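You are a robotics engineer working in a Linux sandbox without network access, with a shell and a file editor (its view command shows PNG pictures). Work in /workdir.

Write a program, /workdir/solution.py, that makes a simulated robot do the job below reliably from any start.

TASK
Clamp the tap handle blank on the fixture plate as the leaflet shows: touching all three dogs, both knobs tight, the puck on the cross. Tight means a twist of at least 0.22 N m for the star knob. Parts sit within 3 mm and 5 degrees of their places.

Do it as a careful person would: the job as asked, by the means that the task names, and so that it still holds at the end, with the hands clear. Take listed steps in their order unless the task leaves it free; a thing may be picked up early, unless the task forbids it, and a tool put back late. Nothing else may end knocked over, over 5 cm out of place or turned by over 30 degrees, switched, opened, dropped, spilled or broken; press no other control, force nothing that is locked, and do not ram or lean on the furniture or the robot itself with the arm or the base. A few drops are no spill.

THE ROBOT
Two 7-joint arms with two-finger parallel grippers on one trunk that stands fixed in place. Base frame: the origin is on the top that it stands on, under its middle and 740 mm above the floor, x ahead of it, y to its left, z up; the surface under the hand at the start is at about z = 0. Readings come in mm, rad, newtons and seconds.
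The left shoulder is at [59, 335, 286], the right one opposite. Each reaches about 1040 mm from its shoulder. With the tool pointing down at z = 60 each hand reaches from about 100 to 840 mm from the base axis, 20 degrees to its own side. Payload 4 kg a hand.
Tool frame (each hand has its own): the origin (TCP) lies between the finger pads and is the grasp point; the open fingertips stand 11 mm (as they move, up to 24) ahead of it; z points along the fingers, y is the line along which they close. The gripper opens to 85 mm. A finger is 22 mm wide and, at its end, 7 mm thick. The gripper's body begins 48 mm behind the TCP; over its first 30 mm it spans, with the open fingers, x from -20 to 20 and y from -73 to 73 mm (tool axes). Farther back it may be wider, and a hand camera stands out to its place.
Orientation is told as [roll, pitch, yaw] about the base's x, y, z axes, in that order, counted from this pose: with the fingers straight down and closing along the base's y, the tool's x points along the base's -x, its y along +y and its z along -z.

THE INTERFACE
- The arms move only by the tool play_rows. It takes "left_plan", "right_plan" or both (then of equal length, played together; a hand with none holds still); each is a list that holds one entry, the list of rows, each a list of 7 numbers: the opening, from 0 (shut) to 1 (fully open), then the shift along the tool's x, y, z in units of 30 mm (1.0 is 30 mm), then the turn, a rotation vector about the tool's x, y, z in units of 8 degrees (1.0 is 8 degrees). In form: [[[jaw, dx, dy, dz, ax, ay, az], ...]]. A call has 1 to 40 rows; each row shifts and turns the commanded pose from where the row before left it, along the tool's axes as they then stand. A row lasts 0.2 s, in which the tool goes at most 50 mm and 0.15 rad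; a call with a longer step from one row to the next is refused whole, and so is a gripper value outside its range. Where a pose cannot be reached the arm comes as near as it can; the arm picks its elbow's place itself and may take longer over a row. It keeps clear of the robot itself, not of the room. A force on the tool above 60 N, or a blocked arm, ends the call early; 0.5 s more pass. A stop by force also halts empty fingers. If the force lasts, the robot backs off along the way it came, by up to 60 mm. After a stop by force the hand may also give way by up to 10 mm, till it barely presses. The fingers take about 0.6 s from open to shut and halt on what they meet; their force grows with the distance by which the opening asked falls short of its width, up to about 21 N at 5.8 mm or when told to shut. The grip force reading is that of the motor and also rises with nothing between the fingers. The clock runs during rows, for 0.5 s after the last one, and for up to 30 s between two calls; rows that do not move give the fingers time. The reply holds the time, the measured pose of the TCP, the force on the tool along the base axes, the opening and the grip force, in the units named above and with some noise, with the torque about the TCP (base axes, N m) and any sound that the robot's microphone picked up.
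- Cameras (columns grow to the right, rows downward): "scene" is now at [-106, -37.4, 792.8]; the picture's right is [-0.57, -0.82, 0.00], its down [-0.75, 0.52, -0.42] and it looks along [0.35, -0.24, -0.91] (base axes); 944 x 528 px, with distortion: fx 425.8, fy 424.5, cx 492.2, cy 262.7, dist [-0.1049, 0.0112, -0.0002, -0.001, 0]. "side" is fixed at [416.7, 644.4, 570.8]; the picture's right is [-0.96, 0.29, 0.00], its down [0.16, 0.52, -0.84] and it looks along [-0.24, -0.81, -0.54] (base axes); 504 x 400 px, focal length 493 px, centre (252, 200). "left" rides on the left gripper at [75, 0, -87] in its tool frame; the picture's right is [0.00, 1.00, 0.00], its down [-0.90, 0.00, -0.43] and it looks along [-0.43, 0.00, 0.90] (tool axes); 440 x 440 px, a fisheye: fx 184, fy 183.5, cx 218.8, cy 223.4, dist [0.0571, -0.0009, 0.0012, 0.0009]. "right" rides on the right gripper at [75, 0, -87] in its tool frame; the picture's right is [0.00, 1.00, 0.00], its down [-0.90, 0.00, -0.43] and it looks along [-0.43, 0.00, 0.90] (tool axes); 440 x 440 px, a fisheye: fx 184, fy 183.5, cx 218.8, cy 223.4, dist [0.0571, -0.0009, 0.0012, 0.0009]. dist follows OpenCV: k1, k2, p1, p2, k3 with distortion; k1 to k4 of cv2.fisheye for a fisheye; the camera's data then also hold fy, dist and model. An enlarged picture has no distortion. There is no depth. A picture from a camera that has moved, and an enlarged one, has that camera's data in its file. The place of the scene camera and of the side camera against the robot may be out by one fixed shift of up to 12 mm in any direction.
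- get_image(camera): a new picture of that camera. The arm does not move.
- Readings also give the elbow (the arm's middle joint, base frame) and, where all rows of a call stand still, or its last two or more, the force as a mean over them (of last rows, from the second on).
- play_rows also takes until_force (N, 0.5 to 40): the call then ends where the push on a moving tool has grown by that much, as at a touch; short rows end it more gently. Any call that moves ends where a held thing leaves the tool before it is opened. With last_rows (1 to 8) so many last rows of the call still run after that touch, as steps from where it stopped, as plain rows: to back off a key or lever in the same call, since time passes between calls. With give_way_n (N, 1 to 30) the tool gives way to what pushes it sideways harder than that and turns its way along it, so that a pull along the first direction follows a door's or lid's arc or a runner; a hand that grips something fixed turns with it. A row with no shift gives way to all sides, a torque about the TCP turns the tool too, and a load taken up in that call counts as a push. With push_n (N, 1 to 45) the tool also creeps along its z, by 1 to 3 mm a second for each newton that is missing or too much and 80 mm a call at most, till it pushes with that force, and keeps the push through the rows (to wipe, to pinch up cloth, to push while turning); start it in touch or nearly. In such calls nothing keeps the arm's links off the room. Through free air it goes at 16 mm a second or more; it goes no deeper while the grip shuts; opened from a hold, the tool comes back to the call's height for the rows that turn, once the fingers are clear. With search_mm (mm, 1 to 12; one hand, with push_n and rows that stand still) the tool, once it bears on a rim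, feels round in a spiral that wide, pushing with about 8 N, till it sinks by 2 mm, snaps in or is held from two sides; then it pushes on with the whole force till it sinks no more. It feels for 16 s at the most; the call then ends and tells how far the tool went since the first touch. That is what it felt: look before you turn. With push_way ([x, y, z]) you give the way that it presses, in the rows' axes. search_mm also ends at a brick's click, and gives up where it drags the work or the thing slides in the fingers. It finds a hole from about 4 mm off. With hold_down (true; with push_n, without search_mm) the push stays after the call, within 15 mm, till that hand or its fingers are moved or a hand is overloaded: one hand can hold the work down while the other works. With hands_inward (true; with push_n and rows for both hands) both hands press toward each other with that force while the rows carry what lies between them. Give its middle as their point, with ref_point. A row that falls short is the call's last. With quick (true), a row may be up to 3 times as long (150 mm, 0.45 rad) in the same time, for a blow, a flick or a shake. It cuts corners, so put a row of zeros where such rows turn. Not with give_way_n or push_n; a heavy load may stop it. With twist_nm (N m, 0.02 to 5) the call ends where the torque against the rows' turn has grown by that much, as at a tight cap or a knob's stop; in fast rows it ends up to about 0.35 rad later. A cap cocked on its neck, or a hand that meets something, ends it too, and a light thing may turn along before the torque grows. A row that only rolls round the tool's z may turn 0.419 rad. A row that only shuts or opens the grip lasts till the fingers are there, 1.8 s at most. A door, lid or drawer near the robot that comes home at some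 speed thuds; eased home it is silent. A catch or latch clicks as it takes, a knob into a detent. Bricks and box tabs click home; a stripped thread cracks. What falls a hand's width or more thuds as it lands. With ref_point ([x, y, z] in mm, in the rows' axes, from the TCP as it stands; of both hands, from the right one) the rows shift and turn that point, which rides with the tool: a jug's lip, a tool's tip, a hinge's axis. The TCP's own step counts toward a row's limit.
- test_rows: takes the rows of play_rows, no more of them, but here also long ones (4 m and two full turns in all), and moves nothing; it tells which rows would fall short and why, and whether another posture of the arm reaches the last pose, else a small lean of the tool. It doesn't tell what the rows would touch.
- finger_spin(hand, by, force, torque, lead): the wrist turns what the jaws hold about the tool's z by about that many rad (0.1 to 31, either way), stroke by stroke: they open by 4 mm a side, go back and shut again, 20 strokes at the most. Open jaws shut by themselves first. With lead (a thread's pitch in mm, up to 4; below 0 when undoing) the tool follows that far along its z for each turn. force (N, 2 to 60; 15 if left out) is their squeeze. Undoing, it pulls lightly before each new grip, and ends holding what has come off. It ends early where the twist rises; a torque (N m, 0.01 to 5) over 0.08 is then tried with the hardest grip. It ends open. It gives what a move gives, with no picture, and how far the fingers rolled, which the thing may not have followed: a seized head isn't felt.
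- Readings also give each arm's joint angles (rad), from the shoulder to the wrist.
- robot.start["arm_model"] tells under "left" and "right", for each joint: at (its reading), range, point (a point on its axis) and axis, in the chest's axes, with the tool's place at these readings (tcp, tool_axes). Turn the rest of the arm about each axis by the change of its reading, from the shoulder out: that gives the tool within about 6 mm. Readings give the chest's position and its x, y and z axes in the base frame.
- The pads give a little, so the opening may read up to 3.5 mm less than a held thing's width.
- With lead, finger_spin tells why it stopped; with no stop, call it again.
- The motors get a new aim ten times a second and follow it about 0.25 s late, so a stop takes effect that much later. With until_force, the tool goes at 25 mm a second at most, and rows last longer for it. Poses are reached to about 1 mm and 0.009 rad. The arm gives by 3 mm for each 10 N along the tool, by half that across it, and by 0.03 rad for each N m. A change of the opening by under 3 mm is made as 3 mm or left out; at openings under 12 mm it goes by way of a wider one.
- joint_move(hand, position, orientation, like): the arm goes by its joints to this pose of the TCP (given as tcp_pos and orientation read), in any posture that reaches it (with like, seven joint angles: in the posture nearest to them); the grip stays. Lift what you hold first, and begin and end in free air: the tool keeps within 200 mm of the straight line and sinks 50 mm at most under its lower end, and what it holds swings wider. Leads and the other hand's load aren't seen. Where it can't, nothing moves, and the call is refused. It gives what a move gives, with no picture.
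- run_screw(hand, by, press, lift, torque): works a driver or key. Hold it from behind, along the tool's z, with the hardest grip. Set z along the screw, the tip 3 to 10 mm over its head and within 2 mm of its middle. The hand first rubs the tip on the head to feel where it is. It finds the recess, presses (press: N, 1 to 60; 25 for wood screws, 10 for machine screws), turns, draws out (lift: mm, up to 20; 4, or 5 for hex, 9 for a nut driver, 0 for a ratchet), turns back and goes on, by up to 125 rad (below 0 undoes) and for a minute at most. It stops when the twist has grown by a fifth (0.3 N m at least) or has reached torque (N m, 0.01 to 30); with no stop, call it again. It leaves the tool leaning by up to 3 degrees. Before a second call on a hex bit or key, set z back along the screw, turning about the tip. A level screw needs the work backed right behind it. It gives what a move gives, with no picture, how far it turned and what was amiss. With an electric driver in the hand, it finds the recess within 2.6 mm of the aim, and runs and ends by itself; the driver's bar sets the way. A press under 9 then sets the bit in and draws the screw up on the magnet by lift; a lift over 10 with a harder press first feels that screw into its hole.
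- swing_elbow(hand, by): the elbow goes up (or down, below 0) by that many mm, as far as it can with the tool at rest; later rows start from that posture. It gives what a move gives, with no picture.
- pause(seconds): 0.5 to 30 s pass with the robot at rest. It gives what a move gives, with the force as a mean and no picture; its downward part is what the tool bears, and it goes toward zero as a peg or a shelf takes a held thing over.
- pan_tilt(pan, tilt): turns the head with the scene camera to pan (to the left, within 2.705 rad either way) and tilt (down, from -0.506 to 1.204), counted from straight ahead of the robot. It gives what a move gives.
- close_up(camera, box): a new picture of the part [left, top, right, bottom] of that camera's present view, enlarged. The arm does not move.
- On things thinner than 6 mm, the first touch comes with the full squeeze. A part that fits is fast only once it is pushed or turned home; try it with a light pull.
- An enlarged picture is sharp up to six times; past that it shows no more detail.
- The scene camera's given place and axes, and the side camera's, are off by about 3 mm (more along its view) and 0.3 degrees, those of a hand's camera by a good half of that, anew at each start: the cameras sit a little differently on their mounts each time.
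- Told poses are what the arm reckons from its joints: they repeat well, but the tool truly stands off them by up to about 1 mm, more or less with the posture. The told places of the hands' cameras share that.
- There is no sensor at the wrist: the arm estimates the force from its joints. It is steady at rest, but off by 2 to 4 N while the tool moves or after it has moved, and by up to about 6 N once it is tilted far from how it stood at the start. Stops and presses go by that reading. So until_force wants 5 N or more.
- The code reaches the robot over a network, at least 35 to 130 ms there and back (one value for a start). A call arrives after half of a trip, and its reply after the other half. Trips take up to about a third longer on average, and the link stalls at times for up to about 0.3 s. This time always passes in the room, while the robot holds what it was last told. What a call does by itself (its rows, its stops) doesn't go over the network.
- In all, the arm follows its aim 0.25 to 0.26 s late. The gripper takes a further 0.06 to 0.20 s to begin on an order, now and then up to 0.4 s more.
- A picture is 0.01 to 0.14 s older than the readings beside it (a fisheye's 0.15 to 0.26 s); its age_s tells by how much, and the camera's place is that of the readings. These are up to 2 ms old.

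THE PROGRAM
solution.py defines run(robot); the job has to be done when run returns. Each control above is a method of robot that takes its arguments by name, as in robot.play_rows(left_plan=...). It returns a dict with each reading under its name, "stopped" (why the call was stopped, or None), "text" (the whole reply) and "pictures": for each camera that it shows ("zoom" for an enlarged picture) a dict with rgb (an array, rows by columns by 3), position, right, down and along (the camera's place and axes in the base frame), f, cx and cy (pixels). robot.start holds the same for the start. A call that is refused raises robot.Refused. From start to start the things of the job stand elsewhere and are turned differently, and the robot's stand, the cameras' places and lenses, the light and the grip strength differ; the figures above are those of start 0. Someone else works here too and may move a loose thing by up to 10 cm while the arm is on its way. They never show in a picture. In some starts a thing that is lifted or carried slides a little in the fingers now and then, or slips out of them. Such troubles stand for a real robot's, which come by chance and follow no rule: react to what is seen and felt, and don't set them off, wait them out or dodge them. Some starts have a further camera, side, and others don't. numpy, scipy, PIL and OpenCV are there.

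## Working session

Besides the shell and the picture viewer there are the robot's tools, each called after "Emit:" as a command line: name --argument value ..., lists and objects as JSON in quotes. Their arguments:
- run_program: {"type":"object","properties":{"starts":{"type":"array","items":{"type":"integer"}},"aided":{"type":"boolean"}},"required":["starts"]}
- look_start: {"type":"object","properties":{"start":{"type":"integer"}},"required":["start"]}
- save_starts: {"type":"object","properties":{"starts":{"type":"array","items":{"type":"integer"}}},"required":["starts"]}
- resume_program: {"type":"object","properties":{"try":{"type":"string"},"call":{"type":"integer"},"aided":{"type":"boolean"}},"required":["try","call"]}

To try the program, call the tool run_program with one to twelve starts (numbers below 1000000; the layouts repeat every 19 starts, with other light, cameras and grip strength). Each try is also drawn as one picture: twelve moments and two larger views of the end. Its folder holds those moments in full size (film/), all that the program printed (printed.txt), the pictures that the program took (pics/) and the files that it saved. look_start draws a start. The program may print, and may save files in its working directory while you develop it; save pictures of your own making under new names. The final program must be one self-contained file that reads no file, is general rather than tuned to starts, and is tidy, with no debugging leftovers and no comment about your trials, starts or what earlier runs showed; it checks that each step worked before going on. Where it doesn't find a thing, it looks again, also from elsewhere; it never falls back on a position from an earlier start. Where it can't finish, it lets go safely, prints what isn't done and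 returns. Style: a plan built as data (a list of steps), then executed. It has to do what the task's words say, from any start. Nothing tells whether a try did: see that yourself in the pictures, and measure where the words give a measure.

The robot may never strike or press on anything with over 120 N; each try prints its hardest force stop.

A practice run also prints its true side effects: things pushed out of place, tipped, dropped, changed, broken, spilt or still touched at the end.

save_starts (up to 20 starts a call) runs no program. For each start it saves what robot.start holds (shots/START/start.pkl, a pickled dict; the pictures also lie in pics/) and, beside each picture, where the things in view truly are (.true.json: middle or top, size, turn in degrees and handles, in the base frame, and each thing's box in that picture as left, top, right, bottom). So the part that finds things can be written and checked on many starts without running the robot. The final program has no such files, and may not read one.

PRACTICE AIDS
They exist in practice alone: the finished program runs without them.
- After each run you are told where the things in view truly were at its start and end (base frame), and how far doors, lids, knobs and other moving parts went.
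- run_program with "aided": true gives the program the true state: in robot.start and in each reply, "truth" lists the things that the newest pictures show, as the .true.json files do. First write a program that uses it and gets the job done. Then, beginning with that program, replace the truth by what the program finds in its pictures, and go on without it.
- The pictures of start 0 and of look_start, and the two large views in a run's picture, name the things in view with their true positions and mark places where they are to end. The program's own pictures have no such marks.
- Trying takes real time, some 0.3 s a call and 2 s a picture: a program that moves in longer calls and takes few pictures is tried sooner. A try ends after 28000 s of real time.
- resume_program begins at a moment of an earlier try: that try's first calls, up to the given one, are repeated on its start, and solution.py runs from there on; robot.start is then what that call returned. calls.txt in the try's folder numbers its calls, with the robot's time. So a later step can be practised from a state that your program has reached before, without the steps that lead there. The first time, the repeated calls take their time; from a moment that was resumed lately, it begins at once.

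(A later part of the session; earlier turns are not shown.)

View /workdir/runs/044_start209/film.png

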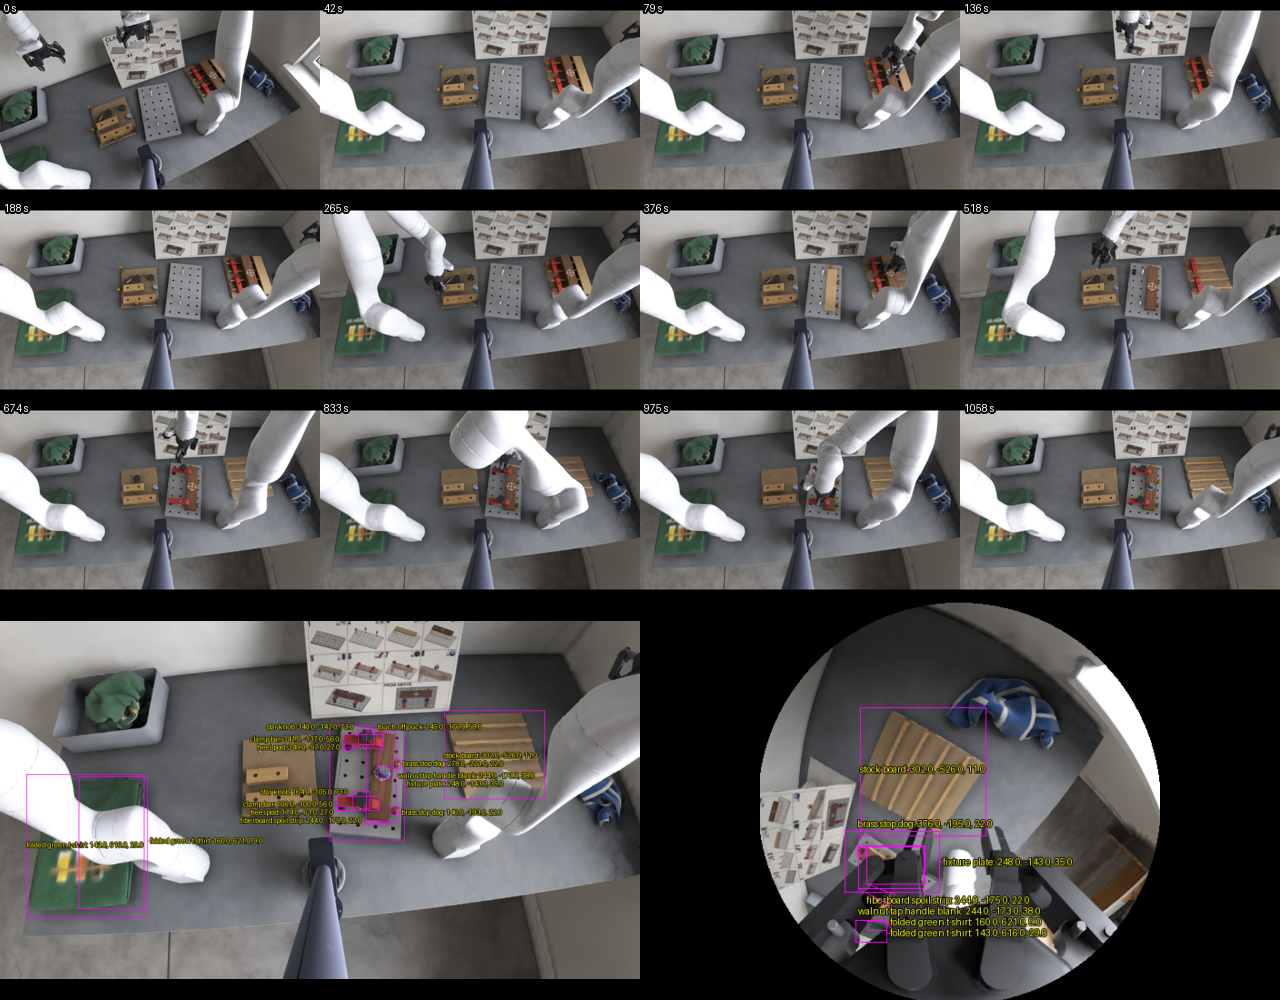

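```bash
cd /workdir; wc -l src/*.py; cat runs/044_start209/printed.txt; ls runs/044_start209 | head; cat src/p8*.py
```

```text
   101 src/p1_geometry.py
   243 src/p2_shapes.py
   251 src/p3_arm.py
    46 src/p4_camera.py
   415 src/p5_vision.py
   213 src/p6_grips.py
   259 src/p7_cell.py
   465 src/p8_work.py
    46 src/p9_plan.py
  2039 total
Trouble with "put the dog at (-135, 25)": not found: dog
Trouble with "tighten the knob at (-90, -20)": something has moved at the knob
The blank is clamped.
calls.txt
film
film.png
pics
printed.txt
solution.py
# ---------------------------------------------------------------- the steps of the job

@dataclass(frozen=True, eq=False)
class Step:
    """What to do, with which kind of thing, and where: in the plate's frame, whose z = 0 is the table."""
    action: str
    kind: str
    place: tuple = (0, 0, 0)
    heading: float = 0.0

    @property
    def pose(self):
        return shift(*self.place) @ turn(Z, self.heading)

    def __str__(self):
        return f'{self.action} the {self.kind} at {self.place[:2]}'


ENTRY = {'dog': 13.5, 'post': 13.5, 'bar': 20.0}  # how far a part slides into its hole or onto its stud
SHORT_OF_DOGS = (6, -4, 0)  # where long parts are set down, to be pushed home afterwards
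PLAY = {'strip': 25, 'blank': 25, 'puck': 2.0}  # how far from its place a part may be seen; 6 in a hole or on a stud
MAX_GAP = 0.5  # between the blank and a dog
FLUSH = PLATE_TOP + 3  # the height of fingertips that bear on both the strip and the blank
SHOVES = [((-125, 18), 0), ((24, -27.5), 90), ((125, 0), 180)]  # where on a long part, and toward which heading
STUD_TOP, THREAD_PITCH = 70.0, 1.25
SNUG_TWIST, FINAL_TWIST = 0.25, 0.4  # N m
PARKING_SPOTS = [(22.5, -42.5), (-22.5, -42.5), (0, -74), (0, -36), (22.5, -76), (-22.5, -76),
                 (135, -42.5), (-135, -42.5)]
PARKING_RESTS = {  # pegs are laid down; a puck or knob that is let go of at a slant falls upright
    'dog': attitudes((90,), 45), 'post': attitudes((90,), 45), 'bar': turn(Z, np.array([0, 180, 90, 270.0])),
    'puck': attitudes((0, 20, 38, 55, 90, 180), 90), 'knob': attitudes((0, 20, 38, 55, 90, 180), 90),
}
BAR_SLANTS = [  # a bar that has tumbled over is stood on one of its lower edges, from where it falls flat
    shift(*edge) @ turn(axis, degrees) @ shift(*-edge)
    for edge, axis, degrees in ((-12 * Y, X, 45.0), (12 * Y, X, -45.0), (-56 * X, Y, -74.0), (47 * X, Y, 74.0))
]


class Worker:
    """Carries the steps out. Whether a part is in its place is always judged by where it was last seen."""

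    def __init__(self, cell, plan):
        self.cell, self.world, self.plan = cell, cell.world, plan
        self.scout = Scout(cell)
        self.finished = set()  # the steps whose result can't be told from a part's place
        self.tries = Counter()
        self.allowance = np.zeros(3)  # no hole guides the puck, so its aim makes up for an earlier miss

    # the state of the job

    def place_of(self, step):
        return self.world.plate.pose @ step.pose

    def occupant(self, step):
        """The part that sits at a step's place, or None."""
        for thing in self.world.all(step.kind):
            x, y, z = origin(inverse(self.place_of(step)) @ thing.pose)
            askew = apart(alike(thing.kind, thing.pose), self.place_of(step))[1].min()
            if np.hypot(x, y) < PLAY.get(step.kind, 6) and -3.5 < z < (10.5 if step.kind == 'knob' else 3.5) \
                    and tilt(thing.pose) < (8 if step.kind == 'dog' else 4) and (is_round(step.kind) or askew < 13):
                return thing
        return None

    def open_places(self, kind):
        return [step for step in self.plan if (step.action, step.kind) == ('put', kind) and not self.is_done(step)]

    def loose(self):
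        placed = [self.occupant(step) for step in self.plan if step.action == 'put']
        return [thing for thing in self.world.things if thing.kind in PARTS and thing not in placed]

    def is_done(self, step):
        return self.occupant(step) is not None if step.action == 'put' else step in self.finished

    def gaps(self, step):
        """How far the blank is from each of the three dogs."""
        dog_steps = [other for other in self.plan if other.kind == 'dog']
        for dog_step in dog_steps:
            self.occupant(dog_step).pose = self.place_of(dog_step)
        return np.array([self.scout.gap(self.occupant(step), self.occupant(dog_step)) for dog_step in dog_steps])

    # handling

    def approach(self, move):
        """Brings the fingers down at a thing, after a last look at it; tells the pose that they are meant to have."""
        arm, thing = move.arm, move.thing
        grip = inverse(thing.pose) @ move.start @ move.grip
        self.cell.make_way_for(arm)
        arm.opening = move.opening
        arm.travel(backed_off(thing.pose @ grip, arm.balls()))
        if thing is self.world.plate:
            self.scout.follow_plate(arm.camera.look(origin(thing.pose @ grip), 110))
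        else:
            self.last_look(arm.camera, thing)
        goal = thing.pose @ grip
        if not arm.can_follow(goal, shift(z=15) @ goal):
            arm.out_of_reach.append(goal)
            arm.fail(goal, f'the {arm.side} hand cannot get at the {thing.kind} this way')
        if arm.feel(goal @ shift(z=-25)) > 4 or arm.feel(goal) > 3:
            if thing.kind in PARTS:
                self.world.forget(thing)
            arm.fail(goal, f'the fingers met something on their way to the {thing.kind}')
        return goal

    def last_look(self, camera, thing):
        before, along = thing.centre, thing.pose[:3, 0]
        toward_end = np.sign((origin(camera.pose) - before) @ along) * max(0, SOLIDS[thing.kind][0].half_x - 60)
        view = camera.look(before + toward_end * along, close_half_width(thing.kind) - abs(toward_end) / 2)
        self.scout.review([view], thing)
        if self.world.lost or norm(thing.centre - before) > 3.5:
            raise Trouble(f'something has moved at the {thing.kind}')

    def reach(self, grips):
        """Brings the fingers of a hand down at a point of the plate; tells the arm and the pose it is meant to have."""
        plate = self.world.plate
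        arms = self.cell.arms_for(origin(plate.pose @ grips.tools[0]))
        move = cheapest(plan_move(arm, plate, grips, room=0) for arm in arms)
        if move is None:
            raise Trouble('there is no room for the fingers on the plate')
        return move.arm, self.approach(move)

    def shove(self, thing, step, spot, facing):
        """Pushes the strip and what lies on it with the edge of the shut fingers, to a little past their place."""
        place, way = self.place_of(step), turn(Z, facing)[:3, 0]
        off = origin(inverse(place) @ thing.pose @ shift(*spot) - shift(*spot))
        stroke = 7 + max(0, -off @ way)
        start = np.r_[np.add(step.place[:2], spot), FLUSH] - (11 + stroke) * way
        arm, pose = self.reach(grips_at(start, facing))
        arm.feel(shift(*(stroke + 2) * place[:3, :3] @ way) @ pose, force=8)
        thing.pose = place @ shift(*(off - (off @ way) * way))
        arm.go(pose)
        self.withdraw(arm)

    def pinch(self, point, facing, width):
        """Shuts the fingers at a point of the plate and opens them again, which squares what lies between them."""
        arm, pose = self.reach(grips_at(point, facing, width, width + 22))
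        arm.settle(pose)
        arm.set_opening(0)
        squared = abs(arm.width - width) < 4
        arm.set_opening(width + 12)
        self.withdraw(arm)
        if not squared:
            raise Trouble('the fingers did not close on what they were to square')

    def shut_on(self, move):
        arm = move.arm
        arm.set_opening(0)
        if not (move.grips.width - 4.5 if move.grips.exact else 6) < arm.width < move.grips.width + 4.5:
            arm.fail(arm.pose, f'the fingers closed to {arm.width:.0f} mm, not on the {move.thing.kind}')

    def pick(self, move):
        arm, thing = move.arm, move.thing
        start = inverse(thing.pose) @ move.start
        self.approach(move)
        x, _, z = origin(inverse(arm.pose) @ thing.pose @ start) - origin(inverse(move.grip))
        self.world.forget(thing)
        self.shut_on(move)
        self.world.lost.remove(thing)
        self.finished -= {step for step in self.finished if (step.action, step.kind) == ('snug', thing.kind)}
        arm.held, arm.hold, arm.held_width = thing, shift(x, 0, z) @ inverse(move.grip), move.grips.width
        if arm.feel(shift(z=15) @ arm.pose, force=12) > 5:
            arm.give_up_load()
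            arm.fail(arm.pose, f'the {thing.kind} is stuck')
        self.leave(arm, shift(z=[8, max(15, HIGH - lowest(arm.pose, arm.balls()))]) @ arm.pose)

    def check_hold(self, arm):
        """Looks whether the load has slid or turned in the fingers."""
        kind, tool = arm.held.kind, arm.pose
        resting = Thing(kind, tool @ arm.hold)
        point = origin(tool @ shift(x=100, z=15)) if kind in ('strip', 'blank') else resting.centre
        views = [arm.camera.look(point, min(70, EXTENT[kind] + 5))]
        freedom = np.zeros((4, 6))
        freedom[:3, :3], freedom[3, 3:] = tool[:3, :3].T, tool[:3, 1]
        rated = []
        for drop, swing, turns in [(0, 0, False), *itertools.product((0, 4, 8), (0, -12, 12), [True])]:
            pose = shift(z=-drop) @ tool @ shift(z=15) @ turn(Y, swing) @ shift(z=-15) @ arm.hold
            thing = fit(Thing(kind, pose), views, freedom[:3 + turns])
            rated.append((support(thing, views)[0] * (1 if turns else 1.2), thing))
        score, thing = best_of(rated)
        aside = (thing.centre - resting.centre) @ tool[:3, 1]
        hold = shift(y=-aside) @ inverse(tool) @ thing.pose
        distance, degrees = apart(hold, arm.hold)
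        if score > 0.3 and (distance > 4 or degrees > 3):
            arm.hold = hold

    def aim(self, arm, target, entry=0):
        """Carries the load to right above the target; tells the tool's pose that brings it there."""
        plate, balls = self.world.plate, arm.balls()
        on_plate = inverse(plate.pose) @ target
        goal = target @ inverse(arm.hold)
        arm.travel(shift(z=max(entry + 15, HIGH - lowest(goal, balls))) @ goal)
        self.check_hold(arm)
        view = arm.camera.look(origin(target), 110)
        view.cover_things([Thing(arm.held.kind, arm.pose @ arm.hold)])
        self.scout.follow_plate(view)
        goal = plate.pose @ on_plate @ inverse(arm.hold)
        arm.go(shift(z=origin(arm.pose - goal)[2]) @ goal)
        return goal

    def lower(self, arm, target, entry=0):
        """Carries the load over the target and lowers it; tells how far above the target it came to rest."""
        goal = self.aim(arm, target, entry)
        if arm.feel(shift(z=entry + 6) @ goal) < 4:
            arm.go(shift(z=entry + 4) @ goal)
            arm.feel(goal, beyond=-4 * Z, force=6)
        return origin(arm.pose - goal)[2]

    def feel_for_hole(self, arm):
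        """Presses down and feels round till the load sinks; tells how far it sank."""
        before = arm.pose
        arm.play([arm.row()] * 3, push_n=10, search_mm=4, push_way=arm.own_axes(-Z))
        return origin(before - arm.pose)[2]

    def start_thread(self, arm):
        """Turns a knob on by a good quarter and pulls at it; tells whether its stud holds it."""
        arm.roll(100, THREAD_PITCH)
        turned = arm.pose
        arm.play(arm.rows([shift(z=6) @ turned], step=2) + [arm.row()], until_force=9)
        if origin(arm.pose - turned)[2] < 2.5:
            return True
        arm.feel(turned, force=6)
        arm.roll(-100, THREAD_PITCH)
        return False

    def seat(self, arm, target):
        """Brings the load to where it can be let go of at the target; tells whether it got there."""
        entry = ENTRY.get(arm.held.kind, 0)
        left = self.lower(arm, target, entry)
        if arm.held.kind == 'knob':
            return left < 8 and (self.start_thread(arm) or self.feel_for_hole(arm) < 6 and self.start_thread(arm))
        if entry and 3 < left < entry + 5:
            left -= self.feel_for_hole(arm)
        return left < max(4, entry - 6)

    def release(self, arm):
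        """Lets go of the load, draws the hand back and looks at where the thing has come to lie."""
        thing = arm.give_up_load()
        arm.set_opening(arm.held_width + FINGER_ROOM)
        self.withdraw(arm)
        upright = tilt(thing.pose) < 10
        seen = self.scout.inspect(levelled(thing) if upright else thing, expected=upright)
        if seen:
            self.world.lost.remove(thing)
        return seen

    def leave(self, arm, path):
        """Moves a hand off by two poses, and away from the robot's body if that bars the way."""
        if arm.body_clearance(path).min() < 15 and not arm.can_follow(*path):
            away = min((origin(arm.pose - part.pose) * [1, 1, 0] for part in self.cell.trunk), key=norm)
            path = shift(*np.outer(unit(away), [6, 30])) @ path
        arm.go(*path)

    def withdraw(self, arm):
        """Draws a hand back along its fingers."""
        if lowest(arm.pose, arm.balls()) < HIGH - 5:
            self.leave(arm, np.array([arm.pose @ shift(z=-20), backed_off(arm.pose, arm.balls())]))

    def target_of(self, step):
        """Where a step's part is set down."""
        offsets = {'strip': SHORT_OF_DOGS, 'blank': SHORT_OF_DOGS, 'puck': self.allowance,
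                   'knob': (0, 0, STUD_TOP - 1 - step.place[2])}
        return self.place_of(step) @ shift(*offsets.get(step.kind, ()))

    def direct_move(self, thing, step):
        """A move that brings a part straight to its place; a knob is held upright, so that it can be turned."""
        grips, roll = (grips_across('knob', 0), 120) if thing.kind == 'knob' else (plain_grips(thing.kind), 0)
        target = self.target_of(step)
        arms = self.cell.arms_for((thing.centre + origin(target)) / 2)
        return cheapest(plan_move(arm, thing, grips, target, roll=roll) for arm in arms)

    def is_free(self, kind, pose, things, room):
        balls = carry_balls(pose, balls_of(kind))
        return (World(things).distance_to_things(balls[:, :3]) - balls[:, 3]).min() > room

    def parking_poses(self, thing):
        """Poses in which a part can be left on spots of the plate that are free and stay so, the best first."""
        others = [other for other in self.world.things if other is not thing and other is not self.world.plate]
        others += [Thing(kind, self.target_of(step))
                   for kind in PARTS if kind != thing.kind for step in self.open_places(kind)]
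        for rest in PARKING_RESTS.get(thing.kind, ()):
            rest = rest @ shift(*-Thing(thing.kind, np.eye(4)).centre)
            rest = shift(z=PLATE_TOP - Thing(thing.kind, rest).bottom) @ rest
            poses = (self.world.plate.pose @ shift(*spot) @ rest for spot in PARKING_SPOTS)
            yield from itertools.islice((pose for pose in poses if self.is_free(thing.kind, pose, others, 12)), 2)

    def parking_move(self, thing, last_resort):
        """A move that leaves a part where it is easier to take for its own step; or None."""
        step = self.open_places(thing.kind)[0]
        takes = (plan_move(arm, thing, grips) for arm in self.cell.arms for grips in all_grips(thing.kind, last_resort))
        takes = sorted(filter(None, takes), key=lambda take: take.cost)
        slants = BAR_SLANTS if thing.kind == 'bar' and tilt(thing.pose) > 60 else [np.eye(4)]
        best = None
        for pose in self.parking_poses(thing) if takes else ():
            good_enough = takes[0].cost + 5
            final = tilt(pose) < 1 or thing.kind in ENTRY  # the part stays so, and is taken on from there
            stuck = final and self.direct_move(Thing(thing.kind, pose), step) is None
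            moves = (plan_move(take.arm, thing, take.grips, pose @ slant) for take in takes for slant in slants)
            if not (stuck and best) and (move := cheapest(moves, good_enough)):
                move.cost += 50 * stuck
                best = cheapest([best, move], good_enough)
                if best.cost < good_enough or not final:
                    break
        return best

    def choose(self, things, step):
        """The move for a step; of the last two parts of a kind it leaves one that can be brought to the other place."""
        things = sorted(things, key=lambda thing: round(tilt(thing.pose) / 20))
        moves = (self.direct_move(thing, step) for thing in things)
        if len(things) == 2 and step.kind in ('bar', 'knob'):
            moves = list(moves)
            for move in filter(None, moves):
                other = things[things[0] is move.thing]
                move.cost += 10 * (self.direct_move(other, self.open_places(step.kind)[1]) is None)
        return cheapest(moves)

    def park_one(self, things):
        """Moves the first of these things that can be moved to a parking spot."""
        move = next(filter(None, (self.parking_move(thing, last) for last in (False, True) for thing in things)), None)
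        if move is None:
            self.world.forget(things[0])
            raise Trouble(f'there is no way to take the {things[0].kind}')
        self.pick(move)
        self.lower(move.arm, move.target)
        self.release(move.arm)

    # actions

    def survey(self, step):
        self.scout.survey(pan=(-0.1, 0.15, -0.35)[self.tries[step] % 3])
        self.finished.add(step)

    def put(self, step):
        loose = self.loose()
        things = [thing for thing in loose if thing.kind == step.kind]
        in_the_way = [thing for thing in loose if thing not in things
                      and not self.is_free(step.kind, self.target_of(step), [thing], 5)]
        if in_the_way:
            return self.park_one(in_the_way)
        move = self.choose(things, step)
        if move is None:
            near = [other for other in loose if min(norm(other.centre - thing.centre) for thing in things) < 70]
            return self.park_one(sorted(near, key=lambda thing: thing.kind != step.kind))
        arm = move.arm
        self.pick(move)
        for _ in range(3):
            if self.seat(arm, move.target):
                break
            arm.go(shift(z=max(5, HIGH - lowest(arm.pose, arm.balls()))) @ arm.pose)
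        else:
            arm.fail(arm.pose, f'the {step.kind} does not go into its place')
        seen = self.release(arm)
        if seen and step.kind == 'puck' and apart(seen.pose, self.place_of(step))[0] < 5:
            self.allowance -= origin(inverse(self.place_of(step)) @ seen.pose) * [0.7, 0.7, 0]

    def snug(self, step):
        """Looks whether a long part is at the dogs, and pushes it there if it is not.

        The dogs sit loosely and would lean if the blank were pushed against them. The strip meets them at their feet,
        so the fingers always bear on both parts, and leave the blank flush with the strip.
        """
        thing, leeway = self.occupant(step), 0.1 * self.tries[step]
        near = self.scout.locate(thing, step.pose)[0] < 1.5 + 2 * leeway
        wide = near and step.kind == 'blank' and self.gaps(step) > MAX_GAP + leeway
        if near and not np.any(wide):
            return self.finished.add(step)
        for spot, facing in SHOVES if near and wide[0] and leeway else SHOVES[1:]:
            self.shove(thing, step, spot, facing)
        self.pinch((22, step.place[1] + 1.2, FLUSH), 90, WIDTHS[step.kind])

    def square(self, step):
        """Looks whether a bar lies square to the blank, and turns it by its heel if it does not."""
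        if self.scout.locate(self.occupant(step), step.pose)[1] < 2.5:
            return self.finished.add(step)
        self.pinch(origin(step.pose @ shift(-44, 0, 2)), 0, WIDTHS['bar'])

    def look_again(self, thing, expected):
        self.world.things.remove(thing)
        found = self.scout.inspect(Thing(thing.kind, expected), expected=True)
        if not found:
            self.world.lost.append(thing)
        return found

    def reach_knob(self, step):
        """Brings the fingers down round a knob; tells the move and by how many degrees the hand can then roll."""
        knob = self.occupant(step)
        for stroke in (240, 180, 120, 60):
            if move := cheapest(plan_move(arm, knob, grips_across('knob', 0), room=13, roll=stroke)
                                for arm in self.cell.arms_for(knob.centre)):
                self.approach(move)
                return move, stroke
        raise Trouble('there is no room to turn the knob')

    def loosen(self, step):
        self.finished.discard(step)
        move, stroke = self.reach_knob(step)
        for _ in range(-(-180 // stroke)):
            move.arm.roll(stroke)
            self.shut_on(move)
            move.arm.roll(-stroke, THREAD_PITCH)
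            move.arm.set_opening(move.opening)
        self.withdraw(move.arm)

    def tighten(self, step):
        """Screws a knob down, stroke by stroke, till it takes the twist."""
        move, stroke = self.reach_knob(step)
        arm, knob, tight = move.arm, move.thing, False
        first = heading(arm.pose)

        def turned():
            return (first - heading(arm.pose) + 30) % 360 - 30

        for _ in range(12 * 360 // stroke):
            self.shut_on(move)
            if arm.roll(stroke - turned(), THREAD_PITCH, twist_nm=SNUG_TWIST):
                arm.set_opening(move.opening)
                self.shut_on(move)
                tight = 'torque' in (arm.roll(30, THREAD_PITCH, step=1.2, twist_nm=FINAL_TWIST) or '')
            arm.set_opening(move.opening)
            if tight:
                break
            arm.roll(-60 * ((turned() + 5) // 60))
        expected = shift(*origin(self.place_of(step))) @ turn(Z, heading(arm.pose @ inverse(move.grip)))
        self.withdraw(arm)
        knob = self.look_again(knob, expected)
        if not (tight and knob and abs(origin(knob.pose - expected)[2]) < 3):
            raise Trouble('the knob is not tight on its bar')
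        self.finished.add(step)

    def verify(self, step):
        """Measures whether the clamped blank still touches the dogs; if not, the clamping is undone to be done over."""
        if (self.gaps(step) < 2 * MAX_GAP + 0.2 * self.tries[step]).all():
            self.occupant(step).pose = self.place_of(step)
            return self.finished.add(step)
        self.finished -= {other for other in self.plan if other.action == 'square' or other.kind == 'blank'}
        for other in self.plan:
            if other.action == 'tighten':
                self.loosen(other)

    def check(self, step):
        """Draws the hands clear and looks once more at all the parts."""
        self.scout.review(self.scout.overview()[1])
        if not self.world.lost:
            self.finished.add(step)

    def recover(self):
        """After trouble: sets down what is held, opens the fingers and draws the hands back."""
        for arm in self.cell.arms:
            if arm.held:
                self.put_aside(arm)
            elif arm.opening == 0:
                arm.set_opening(arm.width + FINGER_ROOM)
            self.withdraw(arm)

    def put_aside(self, arm):
        thing = arm.held
        if lowest(arm.pose, arm.balls()) > HIGH - 25:
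            grips = Grips(arm.held_width, inverse(arm.hold)[None], np.zeros(1))
            poses = itertools.chain(self.parking_poses(thing), [thing.pose])
            move = next(filter(None, (plan_move(arm, thing, grips, pose) for pose in poses)), None)
            if move:
                self.lower(arm, move.target)
            else:
                arm.feel(shift(z=-lowest(arm.pose, arm.balls())) @ arm.pose)
        self.release(arm)
```

```bash
cd /workdir; cat src/p7*.py
```

```text
# ---------------------------------------------------------------- the robot as a whole

class Cell:
    """The robot, with what it knows of the table. One arm works at a time; the other rests at its side."""

    def __init__(self, robot):
        self.robot, self.reply = robot, robot.start
        self.world = World()
        self.arms = [Arm(self, side, robot.start) for side in ('left', 'right')]
        for arm in self.arms:
            arm.camera = Camera(self, arm.side, robot.start['pictures'][arm.side], arm)
        self.scene = Camera(self, 'scene', robot.start['pictures']['scene'])
        self.mast = Thing('mast', np.eye(4))
        self.trunk = [self.mast] + [arm.column for arm in self.arms]

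    def call(self, control, **arguments):
        self.reply = getattr(self.robot, control)(**arguments)

    def make_way_for(self, arm):
        """Brings the other arm, or both, to rest."""
        for other in self.arms:
            if other is not arm and not other.resting:
                other.travel(other.rest)

    def arms_for(self, point):
        """The arms, the handier one for a place first."""
        return sorted(self.arms, key=lambda arm: norm((point - arm.shoulder)[:2]) + 450 * arm.resting)

    def turn_head(self, pan):
        self.call('pan_tilt', pan=pan, tilt=1.2)
        self.scene.mount = picture_pose(self.robot.get_image(camera='scene')['pictures']['scene'])

    def view_from_elsewhere(self, arm, point, half_width, earlier=(), height=None, yaw=None, sides=range(0, 360, 30)):
        """Brings a hand's camera over the point, well away from the earlier views, and takes a picture."""
        self.make_way_for(arm)
        height = height or max(160 + 0.4 * half_width, 1.75 * half_width)
        yaws = np.r_[heading(arm.pose @ DOWN), np.arange(0, 360, 30.0)] if yaw is None else [yaw]
        slant, azimuth, yaws, lean, rise = grid([0.3, 0.5, 0.7], np.radians(sides), yaws,
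                                                [0, 15, 30, -15], [0, 40, 110])
        eyes = point + (height + rise)[:, None] * np.c_[slant * np.cos(azimuth), slant * np.sin(azimuth), 1 + 0 * slant]
        poses = frame(np.eye(3), eyes) @ turn(unit(np.cross(Z, point - arm.shoulder)), lean) @ turn(Z, yaws) @ DOWN
        poses = poses @ shift(*-origin(arm.camera.mount))
        off_axis = angle((poses @ arm.camera.mount)[:, :3, 2], point - eyes)
        cost = np.maximum(arm.effort(poses), apart(poses, arm.pose)[0] / 200)
        cost += 2 * slant ** 2 + np.abs(lean) / 30 + rise / 20 + np.where(off_axis < 35, (off_axis / 25) ** 2, np.inf)
        for view in earlier:
            cost[angle(eyes - point, view.eye - point) < 30] = np.inf
        balls = arm.balls()
        for index in np.argsort(cost)[:min(400, np.isfinite(cost).sum())]:
            sight = np.linspace(eyes[index], point, 20)[2:-4]
            in_the_way = norm(sight[:, None] - carry(poses[index], balls[:, :3])) - balls[:, 3]
            if (in_the_way.min(1) > np.linspace(3, 20, len(sight))).all() \
                    and arm.clearance(poses[index], balls, floor=HIGH - 18) > 18 \
                    and self.world.distance_to_things(sight, self.trunk).min() > 0:
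                path = arm.route(poses[index])
                if path:
                    arm.go(*path)
                    return arm.camera.look(point, half_width)
        return None


def close_half_width(kind):
    return max(50, EXTENT[kind] - 8)


class Scout:
    """Finds the things, and keeps the knowledge of them up to date."""

    def __init__(self, cell):
        self.cell, self.world = cell, cell.world
        self.unused_overview = None
        self.standard = 1.0  # lowered a little by each search that was in vain

    def overview(self, pan=-0.1):
        """With the arms out of the way: a wide view of the table, and sharper views of its parts."""
        self.cell.make_way_for(None)
        self.cell.turn_head(pan)
        wide = [self.cell.scene.look([330, -100, 0], 720)]
        sharp = [self.cell.scene.look([x, y, 15], 235) for x in (165, 385) for y in (220, -130, -480)]
        links = [link for arm in self.cell.arms for link in arm.at_rest]
        for view in wide + sharp:
            view.cover_things(self.cell.trunk + links + self.world.all('leaflet'))
        return wide, sharp

    def find_fixture(self, kind, wide, sharp):
        wide = [view.without(self.world.things) for view in wide]
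        views, freedom, flips = (wide, SLIDING, [0]) if kind == 'leaflet' else (sharp, LEVEL, [0, 180])
        rated = []
        for guess in sightings(kind, wide)[:3]:
            fit(guess, wide, SLIDING, off=10)
            for flip in flips:
                thing = fit(Thing(kind, guess.pose @ turn(Z, flip)), views, freedom, off=8)
                rated.append((support(thing, views)[0], thing))
        score, thing = best_of(rated)
        if score < CONFIRMED:
            raise Trouble(f'the {kind} was not found')
        return thing

    def survey(self, pan):
        """Finds the plate, the pin board and the leaflet, and trues the cameras on the plate."""
        self.world.things.clear()
        wide, sharp = self.overview(pan)
        for kind in FIXTURES:
            self.world.add(self.find_fixture(kind, wide, sharp))
        plate, scene = self.world.plate, self.cell.scene
        as_seen = plate.pose
        plate.pose = shift(z=-as_seen[2, 3]) @ as_seen
        for arm in self.cell.arms:
            views = self.calibration_views(arm, origin(plate.pose) + PLATE_TOP * Z)
            place = origin(plate.pose)[:2]
            plate.pose = search('plate', views, [turn(Z, heading(plate.pose))], place - 20, place + 20, [9], 2, 1)[0][1]
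            calibrate(plate, views)
            if support(plate, views)[0] < CONFIRMED:
                raise Trouble(f'the {arm.side} camera does not make out the plate')
        change = plate.pose @ inverse(as_seen)
        scene.correction = inverse(scene.mount) @ change @ scene.mount @ scene.correction
        calibrate(plate, sharp + views)
        for thing, views in zip(self.world.things[1:], (sharp, wide)):
            thing.pose = change @ thing.pose
            thing.pose[2, 3] = 0
            fit(thing, views, SLIDING, off=8)
        for view in wide + sharp:
            view.cover_things(self.world.all('leaflet'))
        self.unused_overview = wide, sharp

    def calibration_views(self, arm, point):
        facing = np.degrees(np.arctan2(*(arm.shoulder - point)[1::-1]))
        views = [self.cell.view_from_elsewhere(arm, point, 120, height=200, yaw=facing + yaw) for yaw in (-70, 0, 70)]
        if not any(views):
            raise Trouble(f'the {arm.side} camera finds no place to look at the plate from')
        return list(filter(None, views))

    def hand_view(self, point, half_width, **choices):
        """A view of a place by whichever hand can take it, in a list."""
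        views = (self.cell.view_from_elsewhere(arm, point, half_width, **choices) for arm in self.cell.arms_for(point))
        return list(itertools.islice(filter(None, views), 1))

    def searches(self):
        """Views to look for missing things in, from the likeliest places on: for large things and for small ones."""
        last_place = self.world.lost[-1].centre if self.world.lost else np.array([300.0, 0, 20])
        while self.world.lost:
            thing = self.world.lost.pop()
            if self.world.missing(thing.kind):
                views = self.hand_view(np.r_[thing.centre[:2], 20], min(220, 100 + EXTENT[thing.kind]))
                yield views, views
        (wide, sharp), self.unused_overview = self.unused_overview or self.overview(), None
        if any(self.world.missing(kind) for kind in PARTS if not is_round(kind)):
            wide = wide + self.hand_view(self.cell.arms[1].shoulder * [1, 1, 0] + [235, -150, 20], 220)
        yield wide, sharp
        places = np.stack(grid([170, 400], [-560, -310, -60, 190, 440], [20]), -1)
        for place in sorted(places, key=lambda place: norm(place - last_place)):
            views = self.hand_view(place, 160)
            yield views, views

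    def take_stock(self):
        """Makes sure that the place of every part is known."""
        for thing in list(self.world.lost):
            if self.world.missing(thing.kind) and self.inspect(thing, expected=True):
                self.world.lost.remove(thing)
        searches, inspected = self.searches(), []
        while any(map(self.world.missing, PARTS)):
            large, small = next(searches, (None, None))
            if large is None:
                self.standard *= 0.88
                raise Trouble('not found: ' + ', '.join(filter(self.world.missing, PARTS)))
            for kind in filter(self.world.missing, PARTS):
                views = [view.without(self.world.things) for view in (small if is_round(kind) else large)]
                guesses = [guess for guess in sightings(kind, views, self.world) if not self.is_taken(guess)]
                for guess in guesses[:self.world.missing(kind) + 2]:
                    known = any(other.kind == kind and norm(other.centre - guess.centre) < 8 for other in inspected)
                    if self.world.missing(kind) and not known:
                        inspected.append(guess)
                        self.inspect(guess)
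        self.world.lost.clear()
        self.standard = 1.0

    def is_taken(self, thing):
        """Whether a known part is where this one is thought to be."""
        return any(norm(thing.centre - other.centre) < 11 for other in self.world.things if other.kind in PARTS)

    def inspect(self, guess, expected=False):
        """Looks at a place from two sides, and takes in the thing if it is there."""
        half_width, views = close_half_width(guess.kind), []
        for arm in self.cell.arms_for(guess.centre):
            while len(views) < 2 and (view := self.cell.view_from_elsewhere(arm, guess.centre, half_width, views)):
                views.append(view)
        if len(views) < 2:
            return None
        thing = fit(copy.copy(guess), views, LEVEL, self.world)
        score = support(thing, views, self.world)[0] * expected
        if score < CONVINCING:
            other_score, other = identify(guess, [view.without(self.world.things) for view in views], self.world)
            if other_score > max(1.2 * score, MISTAKABLE.get(guess.kind, CONFIRMED) * self.standard):
                thing = other
            elif score < 0.3:
                return None
        if self.is_taken(thing):
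            return None
        if thing.bottom < 4 and self.world.distance_to_things(thing.centre * [1, 1, 0] + Z) > 0:
            sight = views[0].eye + views[1].eye - 2 * thing.centre
            thing.pose = shift(*-thing.bottom * sight / sight[2]) @ thing.pose  # it lies on the bare table
        self.world.add(thing)
        for blank in self.world.all('blank'):
            if thing.kind == 'puck' and norm(thing.centre - blank.centre) < 30:
                seen = fit(copy.copy(blank), views, LEVEL, self.world.without(blank), off=3)
                thing.pose = blank.pose @ inverse(seen.pose) @ thing.pose
        return thing

    def follow_plate(self, view):
        """Corrects the place of the plate, and with it that of all that stands on it, if a view shows it well."""
        plate, others = self.world.plate, self.world.without(self.world.plate)
        fits = [fit(copy.copy(plate), [view], SLIDING, others, off) for off in (2, 8)]
        score, seen = best_of((support(seen, [view], others)[0], seen) for seen in fits)
        if score < 0.25 or angle(view.pose[:3, 2], -Z) > 55:
            return
        before, plate.pose = inverse(plate.pose), seen.pose
        for thing in others.things:
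            foot = carry(before, thing.centre[None] * [1, 1, 0]) + Z
            if thing.kind in PARTS and solid_distance(SOLIDS['plate'][0], foot) < 0:
                thing.pose = plate.pose @ before @ thing.pose

    def locate(self, thing, place):
        """Finds a flat part anew that lies near its place on the plate; tells how far off it is, in mm and degrees."""
        views = self.hand_view(thing.centre, close_half_width(thing.kind))
        if views:
            self.follow_plate(views[0])
            place = self.world.plate.pose @ place
            centre, rests = Thing(thing.kind, place).centre, turn(Z, heading(place) + np.arange(-12, 13.0))
            thing.pose = search(thing.kind, views, rests, centre[:2] - 25, centre[:2] + 25, centre[2:], 1.5, 1)[0][1]
            if support(fit(thing, views, SLIDING, self.world), views, self.world)[0] > 0.2:
                return apart(thing.pose, place)
        self.world.forget(thing)
        raise Trouble(f'the {thing.kind} is not to be seen at its place')

    def gap(self, part, dog):
        """Measures in a close view along a long part's side how far it is from the top of a dog, which may lean."""
        x, y, _ = origin(inverse(part.pose) @ dog.pose)
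        outward = np.sign(y) * Y if abs(x) < SOLIDS[part.kind][0].half_x else np.sign(x) * X
        along = heading(part.pose) + 90 * outward[0]
        views = self.hand_view(dog.centre - 14 * part.pose[:3, :3] @ outward, 42, sides=(along, along + 180))
        if not views:
            raise Trouble('there is no place to look at the dogs from')
        seen = [fit(copy.copy(thing), views, SLIDING, self.world.without(thing)) for thing in (part, dog)]
        place = origin(inverse(seen[0].pose) @ seen[1].pose) * [1, 1, 0] + Z
        return solid_distance(SOLIDS[part.kind][0], place[None])[0] - WIDTHS['dog'] / 2

    def review(self, views, thing=None):
        """Forgets the parts that are missing from views, and corrects the place of the one that they are aimed at."""
        for part in [other for other in self.world.things if other.kind in PARTS]:
            others = self.world.without(part)
            if part is thing:
                fit(part, views, SLIDING, others)
            score, share = support(part, views, others)
            if share > 0.7 and score < 0.3:
                nearby = fit(copy.copy(part), views, SLIDING, others, off=3)
                if part is thing or support(nearby, views, others)[0] < 0.2:
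                    self.world.forget(part)
```

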